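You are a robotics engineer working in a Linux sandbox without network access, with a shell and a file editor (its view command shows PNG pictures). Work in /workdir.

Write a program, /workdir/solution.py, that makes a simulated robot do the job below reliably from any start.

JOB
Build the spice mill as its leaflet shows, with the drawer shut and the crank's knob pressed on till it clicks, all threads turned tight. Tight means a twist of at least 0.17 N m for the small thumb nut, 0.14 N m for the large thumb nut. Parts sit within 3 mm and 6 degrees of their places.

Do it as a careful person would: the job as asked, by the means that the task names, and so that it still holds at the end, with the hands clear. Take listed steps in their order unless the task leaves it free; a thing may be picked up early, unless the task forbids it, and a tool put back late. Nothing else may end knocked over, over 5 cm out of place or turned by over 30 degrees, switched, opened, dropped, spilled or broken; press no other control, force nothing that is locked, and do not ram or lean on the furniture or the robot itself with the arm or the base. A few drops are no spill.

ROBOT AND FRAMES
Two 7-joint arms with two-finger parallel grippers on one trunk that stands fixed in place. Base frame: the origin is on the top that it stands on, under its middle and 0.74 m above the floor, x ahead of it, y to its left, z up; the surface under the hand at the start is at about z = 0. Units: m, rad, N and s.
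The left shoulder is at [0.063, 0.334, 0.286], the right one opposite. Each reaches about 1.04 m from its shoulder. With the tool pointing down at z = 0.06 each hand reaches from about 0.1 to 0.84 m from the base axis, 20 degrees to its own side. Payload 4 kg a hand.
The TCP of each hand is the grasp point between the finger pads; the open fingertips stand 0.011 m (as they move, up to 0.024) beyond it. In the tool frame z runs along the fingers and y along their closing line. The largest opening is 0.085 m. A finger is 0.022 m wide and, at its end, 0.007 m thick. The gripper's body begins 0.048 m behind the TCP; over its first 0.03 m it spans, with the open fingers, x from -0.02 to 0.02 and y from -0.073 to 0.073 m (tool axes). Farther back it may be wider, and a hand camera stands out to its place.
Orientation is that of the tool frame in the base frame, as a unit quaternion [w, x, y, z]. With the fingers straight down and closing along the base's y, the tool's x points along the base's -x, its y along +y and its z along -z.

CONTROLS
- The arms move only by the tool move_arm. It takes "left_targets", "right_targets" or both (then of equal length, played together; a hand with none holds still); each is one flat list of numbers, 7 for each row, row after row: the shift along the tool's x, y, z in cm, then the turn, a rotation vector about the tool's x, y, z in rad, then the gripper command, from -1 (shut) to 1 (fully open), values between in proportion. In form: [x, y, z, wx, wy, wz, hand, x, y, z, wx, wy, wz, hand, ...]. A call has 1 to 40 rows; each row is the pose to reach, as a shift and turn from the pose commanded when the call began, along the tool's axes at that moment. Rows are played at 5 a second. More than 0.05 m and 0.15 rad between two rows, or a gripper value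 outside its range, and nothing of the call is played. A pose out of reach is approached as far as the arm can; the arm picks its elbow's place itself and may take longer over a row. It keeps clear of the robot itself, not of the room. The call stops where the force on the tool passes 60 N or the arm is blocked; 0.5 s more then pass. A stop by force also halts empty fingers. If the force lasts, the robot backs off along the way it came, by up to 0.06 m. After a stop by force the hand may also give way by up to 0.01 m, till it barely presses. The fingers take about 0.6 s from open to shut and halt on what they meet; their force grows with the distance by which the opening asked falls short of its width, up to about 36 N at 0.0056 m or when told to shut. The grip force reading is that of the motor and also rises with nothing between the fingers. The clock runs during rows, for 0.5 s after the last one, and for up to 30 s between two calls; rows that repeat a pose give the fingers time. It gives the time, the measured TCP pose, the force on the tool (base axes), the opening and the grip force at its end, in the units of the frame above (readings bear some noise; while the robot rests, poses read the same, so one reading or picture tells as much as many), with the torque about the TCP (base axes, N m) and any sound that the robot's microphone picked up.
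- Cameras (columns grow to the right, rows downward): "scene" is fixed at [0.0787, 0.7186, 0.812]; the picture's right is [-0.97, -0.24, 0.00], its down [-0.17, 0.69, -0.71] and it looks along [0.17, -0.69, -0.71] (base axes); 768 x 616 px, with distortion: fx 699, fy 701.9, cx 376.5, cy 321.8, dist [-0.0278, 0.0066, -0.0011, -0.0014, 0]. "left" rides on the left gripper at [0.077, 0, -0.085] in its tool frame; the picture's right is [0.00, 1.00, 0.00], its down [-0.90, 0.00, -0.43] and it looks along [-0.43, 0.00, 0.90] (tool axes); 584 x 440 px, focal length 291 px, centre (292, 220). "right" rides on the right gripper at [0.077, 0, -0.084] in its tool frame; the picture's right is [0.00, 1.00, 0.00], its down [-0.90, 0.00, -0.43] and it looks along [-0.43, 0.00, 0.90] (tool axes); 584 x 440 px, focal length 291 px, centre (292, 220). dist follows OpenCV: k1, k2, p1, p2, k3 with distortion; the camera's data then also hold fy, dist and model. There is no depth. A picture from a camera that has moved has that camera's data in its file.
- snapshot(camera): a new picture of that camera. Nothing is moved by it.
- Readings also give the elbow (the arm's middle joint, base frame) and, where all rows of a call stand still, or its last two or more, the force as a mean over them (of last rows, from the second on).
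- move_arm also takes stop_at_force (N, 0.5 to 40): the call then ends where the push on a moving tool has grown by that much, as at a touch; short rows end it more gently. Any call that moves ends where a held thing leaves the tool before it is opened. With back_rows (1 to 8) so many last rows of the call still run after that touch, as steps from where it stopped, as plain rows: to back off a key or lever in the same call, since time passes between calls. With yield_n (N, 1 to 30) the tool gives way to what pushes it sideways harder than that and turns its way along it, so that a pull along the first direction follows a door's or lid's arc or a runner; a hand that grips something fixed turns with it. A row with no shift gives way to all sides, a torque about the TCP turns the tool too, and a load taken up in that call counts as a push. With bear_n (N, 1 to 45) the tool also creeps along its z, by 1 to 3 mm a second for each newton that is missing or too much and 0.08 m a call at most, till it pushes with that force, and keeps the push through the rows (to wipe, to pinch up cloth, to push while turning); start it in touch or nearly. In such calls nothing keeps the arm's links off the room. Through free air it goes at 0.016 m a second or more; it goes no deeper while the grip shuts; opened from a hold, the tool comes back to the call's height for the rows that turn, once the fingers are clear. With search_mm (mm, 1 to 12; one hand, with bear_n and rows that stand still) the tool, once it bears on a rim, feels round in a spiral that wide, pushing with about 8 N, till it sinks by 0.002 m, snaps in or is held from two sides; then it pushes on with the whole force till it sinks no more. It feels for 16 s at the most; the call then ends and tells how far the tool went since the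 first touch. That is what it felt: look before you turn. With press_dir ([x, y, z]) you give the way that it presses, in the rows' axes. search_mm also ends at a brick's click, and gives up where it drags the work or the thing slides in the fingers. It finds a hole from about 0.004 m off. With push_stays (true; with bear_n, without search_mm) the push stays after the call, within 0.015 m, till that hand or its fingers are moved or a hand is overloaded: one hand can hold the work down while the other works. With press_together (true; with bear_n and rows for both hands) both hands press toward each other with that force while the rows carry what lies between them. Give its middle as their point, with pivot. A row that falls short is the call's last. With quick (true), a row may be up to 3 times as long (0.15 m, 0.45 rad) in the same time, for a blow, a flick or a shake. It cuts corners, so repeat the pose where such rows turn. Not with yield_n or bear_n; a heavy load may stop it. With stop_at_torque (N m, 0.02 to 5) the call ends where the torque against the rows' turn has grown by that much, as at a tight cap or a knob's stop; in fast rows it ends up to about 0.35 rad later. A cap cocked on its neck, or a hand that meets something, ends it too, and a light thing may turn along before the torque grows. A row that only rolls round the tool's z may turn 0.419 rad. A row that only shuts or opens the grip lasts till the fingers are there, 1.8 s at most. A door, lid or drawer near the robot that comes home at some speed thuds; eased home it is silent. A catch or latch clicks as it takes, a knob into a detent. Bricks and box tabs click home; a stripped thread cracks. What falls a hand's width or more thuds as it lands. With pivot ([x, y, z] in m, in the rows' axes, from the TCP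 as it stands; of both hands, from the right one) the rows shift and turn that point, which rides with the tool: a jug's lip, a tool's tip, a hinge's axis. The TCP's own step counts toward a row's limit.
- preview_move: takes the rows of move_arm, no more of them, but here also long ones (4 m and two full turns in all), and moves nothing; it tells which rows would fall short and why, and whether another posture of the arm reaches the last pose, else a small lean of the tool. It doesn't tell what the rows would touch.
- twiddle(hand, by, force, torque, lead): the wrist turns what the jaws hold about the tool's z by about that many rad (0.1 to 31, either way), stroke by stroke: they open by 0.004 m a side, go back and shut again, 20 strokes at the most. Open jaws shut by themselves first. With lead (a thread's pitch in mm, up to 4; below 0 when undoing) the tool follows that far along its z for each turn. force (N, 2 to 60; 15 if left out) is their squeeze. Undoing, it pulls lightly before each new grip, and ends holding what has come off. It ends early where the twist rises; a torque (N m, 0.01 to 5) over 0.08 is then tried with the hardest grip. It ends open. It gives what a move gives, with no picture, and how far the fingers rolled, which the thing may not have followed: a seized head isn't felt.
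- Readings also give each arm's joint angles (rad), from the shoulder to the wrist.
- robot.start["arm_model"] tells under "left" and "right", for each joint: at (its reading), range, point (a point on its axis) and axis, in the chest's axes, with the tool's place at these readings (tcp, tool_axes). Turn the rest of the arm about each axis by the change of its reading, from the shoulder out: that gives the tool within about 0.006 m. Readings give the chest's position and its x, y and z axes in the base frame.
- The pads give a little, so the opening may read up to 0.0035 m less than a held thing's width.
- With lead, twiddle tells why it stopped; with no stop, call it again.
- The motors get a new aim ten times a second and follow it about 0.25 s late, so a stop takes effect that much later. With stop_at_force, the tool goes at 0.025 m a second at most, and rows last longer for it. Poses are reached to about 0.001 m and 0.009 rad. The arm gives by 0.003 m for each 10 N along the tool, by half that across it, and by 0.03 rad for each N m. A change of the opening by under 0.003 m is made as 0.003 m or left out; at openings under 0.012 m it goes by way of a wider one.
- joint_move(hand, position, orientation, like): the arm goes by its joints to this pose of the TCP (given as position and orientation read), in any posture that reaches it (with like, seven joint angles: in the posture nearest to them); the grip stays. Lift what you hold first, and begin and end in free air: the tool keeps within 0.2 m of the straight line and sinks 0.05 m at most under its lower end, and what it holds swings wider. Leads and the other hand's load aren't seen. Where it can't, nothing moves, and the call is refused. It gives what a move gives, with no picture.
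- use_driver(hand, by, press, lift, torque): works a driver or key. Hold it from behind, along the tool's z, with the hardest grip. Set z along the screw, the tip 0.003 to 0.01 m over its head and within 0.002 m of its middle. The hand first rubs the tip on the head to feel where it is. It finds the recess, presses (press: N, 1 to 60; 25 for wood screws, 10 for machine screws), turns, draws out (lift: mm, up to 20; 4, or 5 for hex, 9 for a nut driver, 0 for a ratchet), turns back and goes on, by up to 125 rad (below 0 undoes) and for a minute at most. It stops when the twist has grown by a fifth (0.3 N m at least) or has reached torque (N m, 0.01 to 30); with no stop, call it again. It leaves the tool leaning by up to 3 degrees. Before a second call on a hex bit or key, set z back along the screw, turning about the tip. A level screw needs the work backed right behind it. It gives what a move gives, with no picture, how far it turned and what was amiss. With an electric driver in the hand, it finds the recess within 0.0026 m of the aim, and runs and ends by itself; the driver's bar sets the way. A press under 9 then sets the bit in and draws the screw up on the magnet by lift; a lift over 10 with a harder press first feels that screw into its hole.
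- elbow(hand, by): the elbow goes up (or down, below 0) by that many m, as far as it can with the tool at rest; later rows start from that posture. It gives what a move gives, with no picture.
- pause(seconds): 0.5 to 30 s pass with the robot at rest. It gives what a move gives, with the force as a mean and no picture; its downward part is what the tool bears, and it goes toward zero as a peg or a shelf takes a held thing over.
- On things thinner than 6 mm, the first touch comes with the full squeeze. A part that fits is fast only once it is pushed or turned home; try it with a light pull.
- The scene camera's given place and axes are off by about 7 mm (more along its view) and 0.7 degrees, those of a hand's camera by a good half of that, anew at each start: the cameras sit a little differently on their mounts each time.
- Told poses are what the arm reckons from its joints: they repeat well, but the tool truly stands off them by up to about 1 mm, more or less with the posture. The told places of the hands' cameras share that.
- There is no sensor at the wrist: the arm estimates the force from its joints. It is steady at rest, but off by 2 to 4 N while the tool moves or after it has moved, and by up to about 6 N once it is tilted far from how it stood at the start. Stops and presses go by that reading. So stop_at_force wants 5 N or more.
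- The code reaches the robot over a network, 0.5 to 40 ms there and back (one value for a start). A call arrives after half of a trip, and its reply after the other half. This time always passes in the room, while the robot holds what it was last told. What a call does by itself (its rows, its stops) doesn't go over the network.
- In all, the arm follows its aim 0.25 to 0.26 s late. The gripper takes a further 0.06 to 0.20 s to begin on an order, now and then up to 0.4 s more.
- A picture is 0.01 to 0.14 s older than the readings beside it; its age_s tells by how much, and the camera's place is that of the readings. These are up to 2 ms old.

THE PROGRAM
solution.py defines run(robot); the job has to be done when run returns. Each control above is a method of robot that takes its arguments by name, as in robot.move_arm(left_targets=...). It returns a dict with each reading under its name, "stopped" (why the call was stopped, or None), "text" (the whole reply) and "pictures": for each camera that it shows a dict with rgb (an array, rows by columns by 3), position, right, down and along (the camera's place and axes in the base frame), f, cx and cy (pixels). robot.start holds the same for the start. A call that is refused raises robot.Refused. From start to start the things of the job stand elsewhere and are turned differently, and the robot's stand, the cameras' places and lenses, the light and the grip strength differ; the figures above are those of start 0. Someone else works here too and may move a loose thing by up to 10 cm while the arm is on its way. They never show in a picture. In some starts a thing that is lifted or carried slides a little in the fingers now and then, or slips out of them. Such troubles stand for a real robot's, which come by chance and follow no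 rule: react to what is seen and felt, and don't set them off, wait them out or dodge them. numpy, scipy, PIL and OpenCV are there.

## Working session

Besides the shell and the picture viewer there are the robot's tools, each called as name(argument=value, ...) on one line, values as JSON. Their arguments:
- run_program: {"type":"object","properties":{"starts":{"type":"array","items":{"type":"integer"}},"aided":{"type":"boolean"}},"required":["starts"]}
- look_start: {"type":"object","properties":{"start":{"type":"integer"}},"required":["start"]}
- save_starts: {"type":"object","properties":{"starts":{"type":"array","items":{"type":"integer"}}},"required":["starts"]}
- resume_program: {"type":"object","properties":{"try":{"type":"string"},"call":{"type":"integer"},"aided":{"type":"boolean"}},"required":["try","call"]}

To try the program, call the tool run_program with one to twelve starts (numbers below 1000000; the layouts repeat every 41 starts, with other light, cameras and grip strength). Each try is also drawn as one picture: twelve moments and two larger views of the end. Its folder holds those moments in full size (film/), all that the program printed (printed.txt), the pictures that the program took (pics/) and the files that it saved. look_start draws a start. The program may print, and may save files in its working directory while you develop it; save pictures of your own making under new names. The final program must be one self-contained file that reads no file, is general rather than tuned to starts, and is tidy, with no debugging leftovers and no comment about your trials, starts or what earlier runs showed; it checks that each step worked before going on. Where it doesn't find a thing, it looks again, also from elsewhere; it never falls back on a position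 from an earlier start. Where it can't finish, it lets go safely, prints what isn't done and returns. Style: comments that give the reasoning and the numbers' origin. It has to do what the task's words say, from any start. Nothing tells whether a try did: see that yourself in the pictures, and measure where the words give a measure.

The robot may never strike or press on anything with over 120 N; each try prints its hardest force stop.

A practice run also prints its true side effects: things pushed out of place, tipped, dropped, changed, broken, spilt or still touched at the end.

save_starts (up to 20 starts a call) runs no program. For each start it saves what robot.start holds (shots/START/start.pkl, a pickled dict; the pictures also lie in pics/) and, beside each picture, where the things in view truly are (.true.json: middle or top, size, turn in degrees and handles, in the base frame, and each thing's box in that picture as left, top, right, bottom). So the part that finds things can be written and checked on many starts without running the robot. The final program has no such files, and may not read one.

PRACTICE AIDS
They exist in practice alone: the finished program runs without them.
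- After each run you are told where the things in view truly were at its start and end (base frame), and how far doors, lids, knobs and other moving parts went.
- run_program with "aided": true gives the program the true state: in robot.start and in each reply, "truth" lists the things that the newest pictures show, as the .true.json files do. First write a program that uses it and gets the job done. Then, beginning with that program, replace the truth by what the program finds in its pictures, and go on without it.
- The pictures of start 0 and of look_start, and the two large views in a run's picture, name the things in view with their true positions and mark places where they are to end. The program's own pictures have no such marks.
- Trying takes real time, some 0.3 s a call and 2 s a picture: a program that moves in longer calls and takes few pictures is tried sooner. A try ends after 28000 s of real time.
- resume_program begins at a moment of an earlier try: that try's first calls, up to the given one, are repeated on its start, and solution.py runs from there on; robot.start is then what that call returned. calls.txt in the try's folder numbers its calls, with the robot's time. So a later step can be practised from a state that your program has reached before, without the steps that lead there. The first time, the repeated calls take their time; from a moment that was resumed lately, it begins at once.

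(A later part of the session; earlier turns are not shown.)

```bash
cd /workdir && wc -l src/*.py && cat src/50_plan.py
```

```text
   135 src/10_geometry.py
   258 src/20_shapes.py
   347 src/30_vision.py
   252 src/40_scene.py
   158 src/45_seats.py
   373 src/50_plan.py
   165 src/60_arm.py
   566 src/70_job.py
  2254 total


# ---------------------------------------------------------------- reach
# The right arm does all the work. Its link lengths are those of robot.start['arm_model'].

SHOULDER = vec(0.06, -0.33, 0.286)
UPPER_ARM, FOREARM, HAND = 0.421, 0.314, 0.31


def posture(tool, shoulder=SHOULDER):
    """The joint angles that reach a pose with the elbow up; None if one is near its end.

    The wrist also has to stay off the shoulder's axis, and may be nearly straight only while it
    isn't twisted: else joints would whirl. Swung past 1.47 rad, the arm would near the mast.
    """
    reach = tool.p - HAND * tool.R[:, 2] - shoulder
    out, span = np.hypot(*reach[:2]), norm(reach)
    swing = np.arctan2(reach[1], reach[0])
    if not (0.252 < span < 0.72 and out > 0.14 and (swing < 1.47 or out < 0.24)):
        return None
    bend = np.arccos((span ** 2 - UPPER_ARM ** 2 - FOREARM ** 2) / (2 * UPPER_ARM * FOREARM))
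    lift = np.arctan2(out, reach[2]) - np.arctan2(FOREARM * np.sin(bend),
                                                  UPPER_ARM + FOREARM * np.cos(bend))
    wrist = (rot_z(swing) @ rot_y(lift + bend)).T @ tool.R
    twist, tip = -np.arctan2(wrist[1, 2], wrist[0, 2]), np.arccos(np.clip(wrist[2, 2], -1, 1))
    roll = np.arctan2(wrist[2, 1], wrist[2, 0])
    if abs(twist) < np.clip(6 * tip, 0.3, 2.2) and 0.03 < tip < 1.95 and abs(roll) < 2.92:
        return vec(swing, lift, 0, bend, twist, tip, roll)
    return None


def reachable(poses):
    """Whether the arm can go through these poses, without a joint leaping from one to the next."""
    joints = [posture(tool) for tool in poses]
    return all(q is not None for q in joints) and (np.abs(np.diff(joints, axis=0)) < 0.6).all()


def glide(a, b, step=0.04, long_way=False):
    """Poses from a to b, a row apart; a level closing line stays level."""
    angles = angles_of(a)
    turn = wrap(angles_of(b) - angles)
    turn[0] -= long_way * np.copysign(2 * PI, turn[0])
    n = int(max(norm(b.p - a.p) / step, norm(turn) / 0.13) - 0.01) + 1
    return [tool_pose(a.p + s * (b.p - a.p), *(angles + s * turn)) for s in np.arange(1, n + 1) / n]


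def upright(tool):
    return tool_pose(tool.p, tool.yaw)


def hub(scene, tool, hang=0.0):
    """The nearest pose over the table's open middle, where the hand may turn and cross.

    It is clear of the arms' columns, the leaflet and the counter, and so high that a load which
    hangs `hang` under the TCP passes 4 cm over the finished mill.
    """
    x = np.clip(tool.p[0], 0.28, 0.45)
    side = np.sqrt(0.56 ** 2 - (x - SHOULDER[0]) ** 2)
    y = np.clip(tool.p[1], max(scene.counter + 0.12, SHOULDER[1] - side), SHOULDER[1] + side)
    # A leaning hand has its wrist farther out, and may have to come nearer to the shoulder.
    hubs = [Pose((x, SHOULDER[1] + share * (y - SHOULDER[1]), max(0.29, 0.25 + hang)), tool.R)
            for share in (1, 0.85, 0.7, 0.5)]
    return next((pose for pose in hubs if reachable([pose])), hubs[0])


def ways_up(scene, tool, hang=0.0):
    """Ways to the hub, best first: straight up as far as the arm's reach allows, then over.

    Each begins at the top of its rise. A step aside there leads round a column.
    """
    top = hub(scene, tool, hang)
    for aside, height in itertools.product((0, -0.05, 0.05), (0.2, 0.14, 0.09, 0.05, 0.02, 0)):
        risen = tool.at_height(min(tool.p[2] + height, top.p[2]))
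        via = risen.shifted((0, aside, 0))
        path = [risen] + bool(aside) * glide(risen, via) + glide(via, top)
        if reachable(glide(tool, risen) + path):
            yield path


# ---------------------------------------------------------------- room to move

NEAR = 12 * MM      # what is farther off than this doesn't count


class Obstacle:
    """A convex body with all that lies under it: a hand clear of that can also come from above."""

    def __init__(self, points, owner=None):
        shadow = np.vstack([points, points * (1, 1, 0) - UP])
        self.solid, self.owner = Solid(shadow), owner
        self.low, self.high = shadow.min(0) - NEAR, shadow.max(0) + NEAR

    def clearance(self, points):
        points = points[points[:, 2] < self.high[2]]
        points = points[((points > self.low) & (points < self.high)).all(1)]
        return self.solid.outside(points).min(initial=NEAR)


def furniture(scene):
    """The robot's own columns and camera mast, the wall, the counter and what stands on it."""
    wall, counter = scene.wall / MM, scene.counter / MM
    return [circle(50, 700, 60, -330), circle(60, 900, 60, 330), circle(55, 110), circle(30, 900),
            box((wall, 2000), (-2000, 2000), [900]), box((-500, 2000), (-2000, counter), [172]),
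            box((-500, 2000), (-2000, counter - 60), [420])]


class Grasp:
    """A pose at which the jaws close on a part, and how the part then sits in the hand."""

    def __init__(self, hold, at, floor, yaw, lean, aside, part_pose):
        # A leaning pad dips one corner. That corner goes to `floor`, and a point up to `aside` mm
        # from the tip's middle toward it goes over `at`, so that a low part is still well covered.
        tool, aside = tool_pose((0, 0, 0), yaw, lean), min(aside, 14 * abs(lean)) * MM
        anchor = tool(vec(-np.sign(lean) * aside, 0, fingertip(hold.width)))
        height = floor + (PAD_HALF - aside) * abs(np.sin(lean))
        self.hold, self.tool = hold, tool.shifted(vec(at[0], at[1], height) - anchor)
        self.held = self.tool.inverse() * part_pose


LEANS = (0, 0.25, -0.25, 0.45, -0.45, 0.65, -0.65, 0.8, -0.8)
MOST_LEAN = 1       # beyond this the hand's body or its camera would meet the table


def grasps(kind, pose):
    """All ways to take a part that rests at `pose`."""
    bottom, axis = pose(kind.points)[:, 2].min(), pose.R[:, 2]
    if axis[2] > 0.9:
        return [Grasp(hold, pose(hold.at), bottom + hold.floor, yaw, lean,
                      11 if hold.floor < 5 * MM else 6, pose)
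                for hold in kind.holds for lean in LEANS
                for yaw in (headings(24) if hold.sides is None else pose.yaw + hold.sides)]
    # A part is turned over about the closing line, so that line has to be its y axis. Of a round
    # part that stands on its head, any level line can count as that.
    lying, found = axis[2] > -0.9, []
    if lying:
        readings = [pose] + kind.reversible * [pose * Pose(kind.height * UP, rot_y(PI))]
    else:
        readings = [pose.turned(yaw * UP) for yaw in headings(12)]
    for reading in readings:
        at = reading(kind.waist.at)
        floor = max(bottom + kind.waist.floor, at[2] - PAD_HALF)
        found += [Grasp(kind.waist, at, floor, yaw, lean, 11 if lying else 6, reading)
                  for yaw in reading.yaw + headings(2) for lean in LEANS + (0.92, -0.92)]
    return found


def tight_grasps(kind, pose, square_to):
    """Rough ways to take a part that is hemmed in: with little play, or off the pads' middle.

    A lying part is taken at any angle: the jaws turn it straight as they close.
    """
    points, axis, found = pose(kind.points), pose.R[:, 2], []
    bottom, at = points[:, 2].min(), pose(kind.middle)
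    for yaw, offset in itertools.product(square_to + headings(36), spread(8 * MM, 4 * MM)):
        if abs(axis[2]) > 0.9:
            holds = [(hold.width, pose(hold.at), hold.floor)
                     for hold in kind.holds if hold.sides is None]
        else:
            width = np.ptp(points @ heading(yaw + PI / 2))
            holds = [(width, at, max(1.5 * MM, at[2] - bottom - under))
                     for under in (PAD_HALF, 4 * MM) if width < 0.07]
        askew = abs(axis @ heading(yaw) * axis @ heading(yaw + PI / 2))
        for width, middle, floor in holds:
            hold = Hold(width / MM, 0, spare=3, cost=2 * askew + 0.5 * bool(offset), rough=True)
            place = middle + offset * heading(yaw)
            found += [Grasp(hold, place, bottom + floor, yaw, lean, 0, pose) for lean in LEANS]
    return found


class Move:
    """A plan to take a part by `grasp` to the pose `goal`, on a seat or on the table."""

    def __init__(self, part, grasp, goal, seat, cost, blockers):
        self.part, self.grasp, self.goal, self.seat = part, grasp, goal, seat
        self.cost, self.blockers = cost, blockers
        self.way_in = self.way_over = None

    @property
    def tool(self):
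        return self.goal * self.grasp.held.inverse()

    @property
    def room(self):
        """Points all over the hand and its load, at both ends of the move."""
        hand, load = gripper(self.grasp.hold.opening).points, self.part.kind.filling
        return np.vstack([self.grasp.tool(hand), self.tool(hand), self.goal(load)])


class Planner:
    """Weighs the ways to move one part among all the other things."""

    BLOCKED = 10    # the cost of a loose part that would have to be put aside first

    def __init__(self, scene, part=None):
        self.scene, self.part, self.known, self.ways = scene, part, {}, {}
        self.obstacles = [Obstacle(body, thing)
                          for thing in scene.things(part) for body in thing.bodies]
        self.obstacles += [Obstacle(body) for body in furniture(scene)]
        self.obstacles += [Obstacle(stray, 'stray') for stray in scene.strays]
        self.lows, self.highs = np.stack([(o.low, o.high) for o in self.obstacles], axis=1)
        self.mill = [scene.mill] + [p for p in scene.parts if p.state == Part.MOUNTED]
        self.loose = scene.loose(part)

    def near(self, points):
        """(owner, clearance) of each obstacle near these points."""
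        close = ((self.lows < points.max(0)) & (self.highs > points.min(0))).all(1)
        return [(o.owner, o.clearance(points)) for o in itertools.compress(self.obstacles, close)]

    def judge(self, spares):
        """(cost, loose parts in the way) from (owner, room to spare) pairs."""
        blockers = {owner for owner, spare in spares if spare < 0 and owner in self.loose}
        if any(spare < 0 and owner not in blockers and owner != 'stray' for owner, spare in spares):
            return np.inf, set()
        tightness = max((np.clip(1 - spare / (8 * MM), 0, 2) for _, spare in spares), default=0)
        return tightness + self.BLOCKED * len(blockers), blockers

    def hand_cost(self, tool, gap):
        """What it costs to have the hand here: (cost, loose parts in the way)."""
        key = (gap, *(tool.p / MM).round(), *tool.R.round(2).flat)
            self.known[key] = np.inf, set()
            joints, hand = posture(tool), gripper(gap)
            body = tool(hand.body)
            if joints is not None and body[:, 2].min() > 8 * MM:
                # The fingers have to work close to the mill, whose place is known best.
                spares = [(owner, room - 2 * MM * (owner not in self.mill))
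                          for owner, room in self.near(tool(hand.fingers))]
                spares += [(owner, room - 3 * MM) for owner, room in self.near(body)]
                cost, blockers = self.judge(spares)
                strain = 2 * max(abs(joints[6]) - 2.6, 0) + 2 * max(0.5 - joints[5], 0)
                # With the camera on the low side, it sees things at a grazing angle.
                lean = 0.5 * tilt_of(tool) + 0.3 * max(-lean_of(tool), 0)
                self.known[key] = cost + strain + lean, blockers

    def load_cost(self, pose):
        """What it costs to have the part here, leaving out the mill on which it is to go."""
        near = self.near(pose(self.part.kind.filling))
        return self.judge([(owner, room - 2 * MM) for owner, room in near
                           if owner not in self.mill])

    def clear(self, tools, points):
        """Whether points that ride with the tool pass everything by 6 mm along a path."""
        return all(room > 6 * MM or owner == 'stray'
                   for tool in tools for owner, room in self.near(tool(points)))

    def way_up(self, tool, points, hang=0.0):
        """The best of the `ways_up` on which these points are clear, or None."""
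        paths = ways_up(self.scene, tool, hang)
        return next((path for path in paths if self.clear(path[1:], points)), None)

    def way_in(self, tool, gap):
        """The poses from an upright hand at the hub down to over `tool`, or None."""
        path = self.way_up(tool, gripper(gap).points)
        turn = path and glide(path[-1], upright(path[-1]))
        return (path + turn)[::-1] if path and reachable(turn) else None

    def route(self, move):
        """Fill in the move's paths; says whether there are any."""
        grasp, load = move.grasp, move.grasp.held(self.part.kind.filling)
        points = np.vstack([gripper(grasp.hold.width).points, load])
        hang = max(-(load @ tool.R[2]).min() for tool in (grasp.tool, move.tool))
        if grasp not in self.ways:
            self.ways[grasp] = self.way_in(grasp.tool, grasp.hold.opening)
        move.way_in = self.ways[grasp]
        out = move.way_in and self.way_up(grasp.tool, points, hang)
        back = out and self.way_up(move.tool, points, hang)
        for long_way in (False, True) if back else ():
            across = glide(out[-1], back[-1], long_way=long_way)
            if reachable(across) and self.clear(across, points):
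                move.way_over = out + across + back[-2::-1]
                return True
        return False

    def moves(self, choice, goals, seat=None):
        """The moves by a grasp in `choice` to one of the (pose, cost) `goals`, best first."""
        part, found = self.part, []
        stages = seat.stages if seat else lambda goal: [goal]
        loads = [self.load_cost(stages(goal)[0]) for goal, _ in goals]
        for grasp in choice:
            hold, tool_at = grasp.hold, grasp.held.inverse()
            first = self.hand_cost(grasp.tool, hold.opening)
            if first[0] == np.inf:
                continue
            # A grasp that went wrong is the last to be tried again.
            shunned = 3 * sum(grasp.tool.angle_to(tool) < 0.5 for tool in part.failed)
            for (goal, extra), load in zip(goals, loads):
                tool = goal * tool_at
                if abs(tool.R[2, 1]) > 0.02 or abs(lean_of(tool)) > MOST_LEAN:
                    continue
                if not seat:        # a part that was stood up may have to drop the last bit
                    drop = max(0.0, 1.4 * MM - tool(gripper(hold.width).fingers)[:, 2].min())
                    goal = goal.raised(drop)
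                    extra += drop / (8 * MM) if drop < 15 * MM else np.inf
                elif not seat.allows(grasp, tool):
                    continue
                ends = [self.hand_cost(at * tool_at, hold.opening) for at in stages(goal)]
                costs, blockers = zip(first, load, *ends)
                turn = abs(wrap(tool.yaw - grasp.tool.yaw))
                cost = sum(costs) + extra + hold.cost + shunned + 0.1 * turn
                if cost < np.inf:
                    found.append(Move(part, grasp, goal, seat, cost, set().union(*blockers)))
        return sorted(found, key=lambda move: move.cost)

    def best(self, pose, goals, seat=None):
        """The best move for which there is a route, of the part at `pose` to one of the goals."""
        moves = self.moves(grasps(self.part.kind, pose), goals, seat)
        return next(filter(self.route, moves[:300]), None)

    def to_seat(self, seat, pose=None):
        goals = [(goal, 0) for goal in seat.goals(self.scene)]
        return self.best(pose or self.part.pose, goals, seat)

    def free_places(self, shun):
        """The roomiest places on the table within easy reach, away from the points `shun`."""
        scene = self.scene
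        places = level_shifts(0.36, 0.02) + scene.mill.pose.p
        out = norm((places - SHOULDER)[:, :2])
        places = places[(np.abs(places[:, 0] - 0.36) < 0.16) & (out > 0.3) & (out < 0.6)
                        & (places[:, 1] > scene.counter + 0.1)]
        room = np.min([o.solid.outside(places) for o in self.obstacles], axis=0)
        room = np.minimum(room, norm((places[:, None] - np.array(shun))[..., :2]).min(1) - 0.06)
        found = []
        while len(found) < 3:
            found.append(places[room.argmax()])
            room[norm(places - found[-1]) < 0.08] = -1
        return found

    def to_table(self, shun, seat=None, needed=()):
        """The best move to a free place.

        It is to be one from where the part can go on `seat`, or one that leaves the room free
        which is `needed` (as sets of points) for other moves.
        """
        kind, pose, goals = self.part.kind, self.part.pose, []
        for (rank, place), tilt, yaw in itertools.product(
                enumerate(self.free_places(shun)), kind.tilts, pose.yaw + headings(12)):
            goal = Pose(place, rot_z(yaw)) * kind.resting(tilt)
            there = Obstacle(goal(kind.points))
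            in_the_way = any(there.clearance(room) < 6 * MM for room in needed)
            goals.append((goal, 0.2 * rank + 2 * abs(tilt - kind.tilts[0]) + 5 * in_the_way))
        troubles = self.weigh_ahead(self.moves(grasps(kind, pose), goals), seat, goals)
        if all(move.blockers for move in troubles):
            choice = sorted(tight_grasps(kind, pose, self.scene.mill.pose.yaw),
                            key=lambda g: self.hand_cost(g.tool, g.hold.opening)[0] + g.hold.cost)
            troubles.update(self.weigh_ahead(self.moves(choice[:60], goals), seat, goals))
        return min(troubles, key=troubles.get, default=None)

    def weigh_ahead(self, moves, seat, goals):
        """For the best of these moves to each goal, how much else has to be moved for the seat.

        That is 1 for each part in the way of this move or the next, and a half more if the next
        can only stand the part up.
        """
        kind, troubles = self.part.kind, {}
        standing = [(goal, cost) for goal, cost in goals if goal.R[2, 2] > 0.9]
        for move in moves:
            goal = move.goal
            stands = goal.R[2, 2] > 0.9
            axis = 0 if kind.turns and stands else 2        # only this axis tells two poses apart
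            known = any(norm(goal(kind.middle) - old.goal(kind.middle)) < 0.04
                        and goal.R[:, axis] @ old.goal.R[:, axis] > 0.8 for old in troubles)
            if known or not self.route(move):
                continue
            onward = [self.to_seat(seat, goal) if seat else move]
            if not stands and (not onward[0] or onward[0].blockers - move.blockers):
                onward.append(self.best(goal, standing))
            counts = [len(move.blockers | then.blockers) + i / 2
                      for i, then in enumerate(onward) if then]
            troubles[move] = min(counts, default=len(move.blockers) + 9 - goal.R[2, 2])
            if troubles[move] == len(move.blockers):
                break
        return troubles
```

```bash
cd /workdir && cat src/70_job.py
```

```text
# ---------------------------------------------------------------- the job

class Job:
    """Builds the mill, one seat after the other."""

    TRIES = 20          # moves for one seat, those that only make room included
    LOOK = 0.06         # how far over a grasp the hand stops for a picture

    def __init__(self, robot):
        self.arm, self.scene = Arm(robot), Scene()
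        self.move = None            # the move under way
        self.held = None            # the part's pose in the tool frame while it is in the hand
        self.seated, self.finished = {}, []
        self.crank_sighted = False

    def build(self):
        follow_ups = {DrawerSeat: [self.shut_drawer], NutSeat: [self.tighten],
                      KnobSeat: [self.press_knob, self.straighten_crank]}
        self.look_round()
        for seat in SEATS:
            self.persist(self.place, seat)
            for step in follow_ups.get(type(seat), []):
                self.persist(step, seat)
            self.finished.append(seat)
        self.retreat()

    def persist(self, step, seat):
        """Repeat a step until it says that it is done, recovering from what goes wrong."""
        last = 'too much was in the way'
        for _ in range(self.TRIES):
            try:
                self.recover()
                if step(seat):
                    return
            except Mishap as mishap:
                last = mishap
                self.note(mishap)
        raise Trouble(f'the {seat.kind.name} did not go on: {last}')

    # ---- looking

    def look(self):
        return View(self.arm.picture(), self.scene.camera, self.arm.gap)

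    def look_from(self, x, y, yaw, z=0.3):
        """A picture with the hand upright and wide open, as near to this pose as it can stand."""
        out = vec(x, y, 0) - SHOULDER * (1, 1, 0)
        farthest = np.sqrt(0.7 ** 2 - (z + HAND - SHOULDER[2]) ** 2)
        place = SHOULDER * (1, 1, 0) + out / norm(out) * np.clip(norm(out), 0.2, farthest) + z * UP
        stands = (tool_pose(place, yaw + turn) for turn in (0, 0.15, -0.15, 0.3, -0.3))
        self.arm.jaws(0.085)
        self.arm.jump(next(tool for tool in stands if reachable([tool])))
        return self.look()

    def survey(self, turn=0.0):
        """Six pictures that cover the table: three that look ahead and three that look back."""
        y = self.scene.mill.pose.p[1]
        stands = [(0.48, 0.25, 0), (0.49, 0, 0), (0.47, -0.22, 0),
                  (0.25, -0.25, PI), (0.25, 0, PI), (0.24, 0.27, PI)]
        return [self.look_from(x, y + aside, yaw + turn) for x, aside, yaw in stands]

    def look_round(self):
        """Find the mill, calibrate the camera on it, and find the room and the parts."""
        arm, scene = self.arm, self.scene
        arm.park_the_other()
        arm.jaws(0.085)
        views = [self.look()]
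        for yaw in (0.6, -0.6, PI / 2, -PI / 2):
            if scene.find_mill(views[-1]):
                break
            views = [self.look_from(0.32, -0.28, yaw, z=0.42)]
        if not (scene.mill or scene.find_mill(views[-1])):
            raise Trouble('the mill is not to be seen')
        # The hand may start over the counter: it stays high until it is over the mill.
        x, y, _ = scene.mill.pose.p
        views.append(self.look_from(x, y, np.copysign(0.5, -arm.joints[6]), z=0.42))
        for turn in (0, 0.5):
            views += self.survey(turn)
            if scene.calibrate(views) and scene.find_room(views):
                break
        else:
            raise Trouble('the mill and its surroundings can not be made out')
        for part in scene.parts:
            scene.locate(part, views, scene.zone(LAID_OUT))
        scene.find_strays(views)

    def hunt(self, part):
        """Look for a lost part: round its last place from three sides, then all over the table."""
        scene, views = self.scene, []
        near = zone = scene.zone(LAID_OUT + 0.12)      # it may have been moved by 10 cm
        if part.pose:
            near = [np.clip((at - 0.17, at + 0.17), *ends) for at, ends in zip(part.middle, zone)]
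            turn = -np.copysign(PI / 2, self.arm.joints[6])     # away from the wrist's nearer end
            for yaw in self.arm.pose.yaw + turn * np.arange(3):
                x, y, _ = part.middle - 0.08 * heading(yaw)
                x, y = np.clip(x, 0.22, 0.49), max(y, scene.counter + 0.13)
                views.append(self.look_from(x, y, yaw))
                if len(views) > 1 and scene.locate(part, views, near, SEEN + DOUBT):
                    return True
        part.fell, close = True, list(views)
        for turn in (0.3, -0.6):
            views += self.survey(turn)
            # Failing a clear match, a weak one near its last place is likelier than one elsewhere.
            if (scene.locate(part, views, zone, SEEN + DOUBT)
                    or (close and scene.locate(part, close, near))
                    or scene.locate(part, views, zone)):
                return True
            part.refuted = []   # it may just have been hidden from the closer look
        return False

    # ---- putting a part on its seat

    def place(self, seat):
        """Make one move toward having a part on this seat; says whether it is there now."""
        if isinstance(seat, KnobSeat) and not self.crank_sighted:
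            self.sight_crank()
        for part in self.scene.parts:
            # One that isn't needed yet may still turn up, once the table is emptier.
            if part.state == Part.LOST and (part.kind is seat.kind or not part.missed):
                part.missed = not self.hunt(part)
                if part.over is seat and not part.missed and self.take_as_seated(part, part.pose):
                    return True
        self.carry_out(self.next_move(seat))
        return seat in self.seated

    def next_move(self, seat):
        """The move to the seat if it is free, else the move that makes it possible."""
        scene = self.scene
        parts = [part for part in scene.loose() if part.kind is seat.kind]
        if not parts:
            raise Trouble(f'the {seat.kind.name} is not to be found')
        direct = sorted(filter(None, (Planner(scene, part).to_seat(seat) for part in parts)),
                        key=lambda move: move.cost)
        if direct and not direct[0].blockers:
            return direct[0]
        if direct:
            return self.way_out(direct[0].blockers, [direct[0].room], parts, seat)
        return self.way_out((), [], parts, seat)

    def way_out(self, blockers, needed, wanted=(), seat=None):
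        """A move that frees the room which is `needed`, or gets a wanted part to a better place.

        Where yet other parts are in the way of such a move, it is their turn first.
        """
        scene = self.scene
        queue = [part for part in scene.parts if part in blockers] + list(wanted)
        front = [scene.mill.pose((x, 0, 0)) for x in (0, -0.08, -0.14)]
        for part in queue:
            shun = front + [p.middle for p in wanted if p is not part]
            purpose = {'seat': seat} if part in wanted else {'needed': needed}
            move = Planner(scene, part).to_table(shun, **purpose)
            if move and not move.blockers:
                return move
            if move:
                queue += [p for p in scene.parts if p in move.blockers and p not in queue]
                needed = needed + [move.room]
        part = queue[0]     # perhaps it was mistaken, or is gone by now
        part.state = Part.LOST
        part.refuted.append(part.middle)
        raise Mishap(f'there is no way to take the {part.kind.name}')

    def carry_out(self, move):
        self.move = move
        if self.pick(move):
            self.arm.move(move.way_over)
            if not move.seat:
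                self.set_down(move.goal)
            elif isinstance(move.seat, DrawerSeat):
                self.slide_in(move.seat, move.goal)
            else:
                self.thread_on(move.seat, move.goal)

    def pick(self, move):
        """Take the part after a close look; says no if that look showed it to be elsewhere."""
        arm, scene, part, grasp = self.arm, self.scene, move.part, move.grasp
        arm.jump(move.way_in[0])
        arm.opening = grasp.hold.opening
        above = grasp.tool.at_height(min(grasp.tool.p[2] + self.LOOK, move.way_in[-1].p[2]))
        arm.move(move.way_in + glide(move.way_in[-1], above))
        view = self.look()
        scene.review(view, part)
        quality, pose = scene.refit(part, [view])
        if quality < SEEN:
            part.state = Part.LOST
            part.refuted.append(part.middle)
            part.failed.append(grasp.tool)
            return False
        if part.kind.turns == 0 and abs(pose.R[2, 2]) > 0.9:
            pose = Pose(pose.p, part.pose.R)
        tool, part.pose = pose * part.pose.inverse() * grasp.tool, pose
        arm.move([tool.at_height(above.p[2])])
        if arm.feel(tool, 10):
            raise Mishap('the fingers met something on their way down')
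        arm.jaws(0)
        if not grasp.hold.least < arm.gap < grasp.hold.width + 1.5 * MM:
            raise Mishap('the jaws did not close on the part as they should')
        part.state, part.over = Part.HELD, None
        self.held = arm.pose.inverse() * tool * grasp.held
        self.held.p[1] = grasp.held.p[1]        # the jaws have centred it
        self.lift(0.02)
        return True

    def lift(self, height):
        self.arm.follow(glide(self.arm.aim, self.arm.aim.raised(height), 0.01))

    def holding(self):
        """The held part's pose now."""
        if self.arm.gap < self.move.grasp.hold.least:
            raise Slip('the jaws are empty')
        return self.arm.pose * self.held

    def take_aim(self, goal):
        """Hover with the part at `goal`, and see whether it has slid or swung in the fingers."""
        kind, others = self.move.part.kind, self.scene.things()
        self.arm.move([goal * self.held.inverse()])
        view, pose = self.look(), self.holding()
        side, middle = view.tool.R[:, 1], pose(kind.middle)
        pads = view.tool((fingertip(view.gap) - 5 * MM) * UP)
        # Its weight can swing it about the closing line, but only if its middle is well off that.
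        lever = np.cross(middle - pads, -UP) @ side
        axis = side * np.sign(lever) * (abs(lever) > 0.015)
        swings = [pose.turned(angle * axis, pads) for angle in np.arange(0, 0.25, 0.03)]
        slides = -UP * np.arange(0, 10 * MM, MM)[:, None]
        scores = np.array([scan(kind, swung, slides, [view], [view.open]) for swung in swings])
        i, j = np.unravel_index(scores.argmax(), scores.shape)
        # A part that looks 0.3 mm smaller than its model seems farther off. So the fit may also
        # move it along the line of sight, and sideways by the picture's error, but of all that
        # only the slide and the swing are believed.
        free = freedoms([2 * MM * UP, 0.3 * MM / kind.radius * (middle - view.eye.p),
                         0.5 * MM * np.cross(side, UP), 0.3 * MM * side])
        free = np.vstack([free, 0.03 * np.r_[np.cross(axis, middle - pads), axis]])
        fits = [fit(kind, start, [view], others, free, (3, 2, 1.5))
                for start in (pose, swings[i].shifted(slides[j]))]
        plain, moved = (match(kind, found, [view], others)[0] for found in fits)
        found = fits[int(moved > plain + 0.05)]
        change = np.r_[found(kind.middle) - middle, rot_vector(found.R @ pose.R.T)]
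        slide, *_, swing = np.linalg.lstsq(free.T, change, rcond=None)[0] * (2 * MM, 0, 0, 0, 0.03)
        # The hand's own reckoning is good to 0.5 mm; the picture counts where it is far off that.
        if max(plain, moved) > SEEN:
            pose = pose.turned(swing * (swing > 0.035) * axis, pads)
            self.held = view.tool.inverse() * pose.raised(slide * (slide < -2.3 * MM))

    def feed(self, seat, goal):
        """Move the held part on to `goal`: slowly where it can catch, feeling round if it does.

        Says whether something stopped it in the last stretch.
        """
        arm, start, way = self.arm, self.arm.aim, seat.way(self.scene)
        catches = seat.catches - seat.short

        def left():
            return (goal.p - self.holding().p) @ way

        def tool(distance):
            return aim.shifted(-way * distance) * self.held.inverse()

        aim, retries = goal, list(seat.retries)
        for _ in range(len(retries) + 2 * len(catches)):
            touched = arm.follow([tool(d) for d in feeding_steps(left(), catches)], stop_at_force=7)
            caught = left()
            if caught < min(4 * MM, catches.min() / 2):
                return touched
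            if seat.spiral(caught):
                arm.bear(9, way=way, search_mm=seat.spiral(caught))
                if caught - left() < 1.5 * MM and way[2]:
                    arm.stir()
            if caught - left() > 1.5 * MM:      # past it: go on where the part has found its way
                aim = aim.shifted(self.holding().p + way * left() - aim.p)
            elif caught < seat.snug:
                return True
            elif retries:       # back over the last catch, and offer it a little differently
                aim = goal * retries.pop(0)
                back = 4 * MM + max(left(), min(catches[catches > left() - 3 * MM], default=0))
                arm.move([arm.pose.shifted(way * (left() - back)), tool(back)])
            else:
                break
        arm.follow(glide(arm.aim, start, 0.01))
        raise Mishap(f'the {seat.kind.name} stays caught')

    def thread_on(self, seat, goal):
        """Lower the held part over its rod, stud or pin, and let it go there."""
        arm = self.arm
        self.take_aim(goal.raised(seat.hover()))
        arm.heard = ''      # a knob with a light catch may click as early as this
        self.crank_sighted = False
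        if self.feed(seat, goal.raised(seat.short)) and seat.snug:
            arm.push_to(arm.aim.raised(goal.p[2] - self.holding().p[2] - 2 * MM))
        if seat.kind is CRANK:      # it went on as the square stood, and now turns that
            pose = self.holding()
            arm.move([arm.pose.turned(wrap(goal.yaw - pose.yaw) * UP, pose.p)])
        if isinstance(seat, NutSeat):
            self.start_thread(seat)
        self.let_go()
        self.check_seat(seat)

    def start_thread(self, seat):
        """Give the nut its first turn in one grip, and try it with a light pull."""
        arm = self.arm
        for _ in range(2):
            arm.bear(4, [arm.pose * Pose(R=rot_z(seat.FIRST_TURN / 24 * i)) for i in range(1, 13)])
        if not arm.follow(glide(arm.aim, arm.aim.raised(6 * MM), 0.5 * MM), stop_at_force=8):
            arm.move(glide(arm.aim, self.move.tool.at_height(arm.aim.p[2] + 0.01), long_way=True))
            raise Mishap('the thread did not take')

    def slide_in(self, seat, goal):
        """Bring the drawer down in front of the mill, and feed it in until it stays by itself."""
        arm = self.arm
        self.take_aim(goal.raised(0.04))
        if arm.feel(goal * self.held.inverse(), 10):
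            raise Mishap('something stands in front of the mill')
        self.feed(seat, seat.stages(goal)[-1])
        arm.feel(arm.aim.raised(MM - seat.LIFT), 6)
        self.let_go()
        self.check_seat(seat)

    def set_down(self, goal):
        """Put the held part on the table."""
        tool, part = goal * self.held.inverse(), self.move.part
        self.arm.move([tool.raised(0.03)])
        if self.arm.feel(tool, 8):
            self.arm.bear(5)            # after a touch the hand backs off by some millimetres
        part.fell = bool(goal(part.kind.points)[:, 2].min() > 3 * MM)
        self.let_go()
        part.pose = goal.raised(-goal(part.kind.points)[:, 2].min())
        quality, pose = self.scene.refit(part, [self.look()])
        part.state, part.pose = (Part.LOOSE, pose) if quality > SEEN else (Part.LOST, part.pose)
        part.over, part.failed, part.refuted = None, [], []

    def let_go(self):
        """Open the jaws and rise until the camera sees the part."""
        part = self.move.part
        if self.held:
            part.pose = self.holding()
        part.state, part.over, self.held = Part.LOST, self.move.seat, None     # until it is seen
        self.arm.jaws(self.move.grasp.hold.opening)
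        self.lift(0.02)
        self.arm.move([self.arm.aim.raised(0.03)])

    def check_seat(self, seat):
        """See whether the part that was just let go is on its seat.

        One picture tells little about heights. So it can bear out what the hand has felt, but
        where it doesn't, the part counts as lost and is looked for from several sides.
        """
        part = self.move.part
        quality, pose = self.scene.along_seat(part, seat, [self.look()])
        part.fell = True
        if quality > FELT:
            self.take_as_seated(part, pose)

    def take_as_seated(self, part, pose):
        """Count a part as mounted if it is seen on the seat over which it was; says if it is."""
        seat = part.over
        short, aside = seat.offsets(self.scene, pose)
        if aside < 3 * MM and short < seat.slack and pose.R[2, 2] > 0.99:
            part.pose, part.state = Pose(seat.pose(self.scene).p, pose.R), Part.MOUNTED
            self.seated[seat] = part
        return seat in self.seated

    # ---- pushing home

    def reach_for(self, part, tips, stances, gap=0):
        """Bring the fingertips over the first of these places, standing so that all are in reach.

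        Gives the tool's poses for them, or None if something had to be put aside first.
        """
        planner, options = Planner(self.scene, part), []
        for angles in stances:
            tool = tool_pose((0, 0, 0), *angles)
            tools = [tool.shifted(tip - fingertip(gap) * tool.R[:, 2]) for tip in tips]
            costs, blockers = zip(*(planner.hand_cost(tool, gap) for tool in tools))
            options.append((sum(costs), set().union(*blockers), tools))
        for cost, blockers, tools in sorted(options, key=lambda option: option[0]):
            path = cost < np.inf and planner.way_in(tools[0], gap)
            if path and blockers:
                needed = [tool(gripper(gap).points) for tool in tools]
                self.carry_out(self.way_out(blockers, needed))
                return None
            if path:
                self.arm.jump(path[0])
                self.arm.opening = gap
                self.arm.move(path + [tools[0].raised(0.045)])
                return tools
        raise Trouble(f'there is no way to reach the {part.kind.name}')

    def shut_drawer(self, seat):
        """Push the drawer's knob with the pads' sides, gently and then firmly, till it is shut."""
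        arm, scene, part = self.arm, self.scene, self.seated[seat]
        home, way = seat.pose(scene), seat.way(scene)
        shut = home(vec(-46, 0, 17) * MM) - way * PAD_HALF      # 4 mm under the knob's middle
        yaws = home.yaw + np.add.outer(headings(2), spread(0.3, 0.15)).ravel()
        stances = itertools.product(yaws, [0], spread(0.8, 0.2))
        tools = self.reach_for(part, [shut - way * (seat.slack + 0.008), shut], stances)
        if not tools:
            return False
        start, end = tools
        if arm.feel(start, 10):
            raise Mishap('something stands in front of the drawer')
        for force in (12, 25, 40):
            arm.feel(end.shifted(way * (1 + 0.3 * force) * MM), force)
            if (arm.pose.p - end.p) @ way > -3 * MM:
                break
        arm.follow(glide(arm.aim, arm.aim.shifted(-0.02 * way), 0.01))
        arm.move([arm.aim.raised(0.08)])
        arm.jaws(0.06)
        if self.standing_off(seat) > 2 * MM:
            raise Mishap('the drawer is not shut')
        return True

    def standing_off(self, seat):
        """How far a picture from here shows the part on this seat to be short of it."""
        scene, part = self.scene, self.seated[seat]
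        shape = DRAWER_KNOB if part.kind is DRAWER else part.kind
        quality, pose = scene.along_seat(part, seat, [self.look()], shape)
        if quality < FELT:
            raise Mishap(f'the {part.kind.name} is not to be seen on its seat')
        return seat.offsets(scene, pose)[0]

    def tighten(self, seat):
        """Turn a nut down until the wrist feels the twist that is asked for."""
        arm, hold = self.arm, seat.kind.holds[0]
        tools = self.reach_for(self.seated[seat], [seat.pose(self.scene)(hold.floor * UP)],
                               [[yaw] for yaw in headings(24)], hold.opening)
        if not tools:
            return False
        if arm.feel(tools[0].raised(seat.short - MM), 10):
            raise Mishap('the fingers met something on their way down')
        tight = False
        for _ in range(4):      # a call lasts a minute and makes some 15 of the 33 rad left
            if not tight and arm.screw(25, seat.torque, seat.pitch):
                # The wrist's feel is good to 0.05 N m, so the nut gets more and is tried again.
                arm.screw(0.6, 1.6 * seat.torque, seat.pitch)
                tight = arm.screw(0.5, seat.torque, seat.pitch)
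        self.lift(0.02)
        unwound = arm.pose * Pose(R=rot_z(0.6 * arm.joints[6]))     # from the wrist's end stop
        arm.move([unwound.at_height(tools[0].p[2] + 0.045)])
        if not tight or self.standing_off(seat) > 1.5 * MM:
            raise Mishap(f'the {seat.kind.name} is not tight')
        return True

    def sight_crank(self):
        """See where the crank points now: it turns easily, and any touch may have swung it."""
        scene, crank = self.scene, self.scene.crank
        x, y, _ = scene.mill.pose((0, -0.05, 0))
        views = [self.look_from(x - 0.05 * np.cos(yaw), y, yaw, z=0.29) for yaw in (0, PI)]
        masks = [view.open for view in views]
        pose = max((crank.pose.turned(yaw * UP) for yaw in spread(PI, 0.02)),
                   key=lambda pose: scan(CRANK, pose, np.zeros((1, 3)), views, masks))
        swing = np.r_[np.cross(UP, pose(CRANK.middle) - pose.p), UP]       # about the rod
        pose = fit(CRANK, pose, views, scene.things(crank), 0.05 * swing[None], (3, 2, 1.5))
        if match(CRANK, pose, views, scene.things(crank))[0] < SEEN:
            raise Mishap('the crank is not to be seen')
        crank.pose, self.crank_sighted = Pose(crank.pose.p, pose.R), True

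    def press_knob(self, seat):
        """Press on the knob's top, harder and harder, until it clicks."""
        arm, part = self.arm, self.seated[seat]
        top = seat.pose(self.scene)(KNOB.height * UP)
        tools = self.reach_for(part, [top], [[yaw] for yaw in headings(24)])
        if not tools:
            return False
        arm.feel(tools[0].raised(-4 * MM), 6)
        for force in (20, 32, 45):
            arm.bear(force)
            if 'snap' in arm.heard:
                break
        self.lift(0.03)
        if 'snap' not in arm.heard:
            raise Trouble('the knob does not click')
        return True

    def straighten_crank(self, seat):
        """Close the jaws round the knob's place: they lead the crank to point along the mill."""
        arm, scene, hold = self.arm, self.scene, KNOB.holds[0]
        knob = seat.pose(scene)
        place = knob.turned(np.clip(-scene.crank_swing, -0.25, 0.25) * UP, scene.mill.pose.p)
        gap = hold.opening + 2 * (norm(place.p - knob.p) + 2 * MM)
        tools = self.reach_for(self.seated[seat], [place(hold.floor * UP)],
                               [[yaw] for yaw in place.yaw + headings(2)], gap)
        if not tools:
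            return False
        if arm.feel(tools[0], 10):
            self.lift(0.02)     # the knob isn't where it was thought to be
        else:
            for opening in [*np.arange(gap, hold.width, -5 * MM)[1:], hold.width - MM, gap]:
                arm.jaws(opening)
        self.retreat()
        self.sight_crank()
        self.seated[seat].pose = seat.pose(scene)
        return abs(scene.crank_swing) < 0.025   # 2 mm at the knob

    # ---- getting out of a mishap

    def note(self, mishap):
        """Learn from what went wrong."""
        if self.move:
            part, seat = self.move.part, self.move.seat
            if not isinstance(mishap, Slip):
                part.failed.append(self.move.grasp.tool)
            elif self.held:
                part.pose, part.state, part.fell = self.arm.pose * self.held, Part.LOST, True
                part.refuted, self.held = [], None
                if seat and seat.offsets(self.scene, part.pose)[1] < 0.025:     # the ring's bore
                    part.over = seat

    def recover(self):
        """Put a part that is still in the hand back where it came from, and go to the hub."""
        arm, move = self.arm, self.move
        if self.held:
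            path = [move.grasp.tool] + move.way_over + [move.tool]
            apart = [norm(pose.p - arm.pose.p) + 0.1 * pose.angle_to(arm.pose) for pose in path]
            here = np.clip(np.argmin(apart), 1, len(path) - 2)
            if arm.wound_up and arm.pose.p[2] > 0.25:
                arm.jump(path[here].raised(0.05))   # on such a move the hand may sink by 0.05 m
            arm.move(path[here:0:-1])
            self.set_down(move.grasp.tool * move.grasp.held)
            move.part.failed.append(move.grasp.tool)
        elif move and arm.opening < move.grasp.hold.opening:
            arm.jaws(move.grasp.hold.opening)
        elif arm.gap < arm.opening - 3 * MM:    # a control that broke off has left the jaws shut
            arm.jaws(arm.opening)
        self.move = None
        self.retreat()

    def retreat(self):
        """Take the hand up to the hub, and turn it upright."""
        arm = self.arm
        top = hub(self.scene, upright(arm.pose))
        if abs(top.p[2] - arm.pose.p[2]) < 5 * MM and tilt_of(arm.pose) < 0.02:
            return
        path = Planner(self.scene).way_up(arm.pose, gripper(arm.gap).points)
        path = path or [arm.pose.at_height(top.p[2])]
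        try:
            arm.move(path + [upright(path[-1])])
        except Short:       # a joint is at its end, and turning upright frees it
            with contextlib.suppress(Short):
                arm.move([top])
            arm.jump(top)


def feeding_steps(distance, catches):
    """The distances from the goal at which rows end: 5 mm apart, but 1 mm near it or a catch."""
    steps = []
    while distance > 0:
        ahead = min(distance - catch for catch in [*catches, 0] if distance - catch > -3 * MM)
        distance -= np.clip(ahead - 5 * MM, MM, 5 * MM)
        steps.append(distance)
    return steps + [-0.5 * MM]


def run(robot):
    job = Job(robot)
    try:
        job.build()
    except (Trouble, Mishap) as trouble:
        print('Stopped:', trouble)
        print('Not done:', ', '.join(seat.kind.name for seat in SEATS if seat not in job.finished))
        with contextlib.suppress(Trouble, Mishap):
            if job.scene.counter is not None:
                job.recover()
        with contextlib.suppress(Mishap):
            if job.held:    # there was no way back: it is set down on whatever is under it
                job.arm.feel(job.arm.pose.at_height(0), 8)
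                job.let_go()
```

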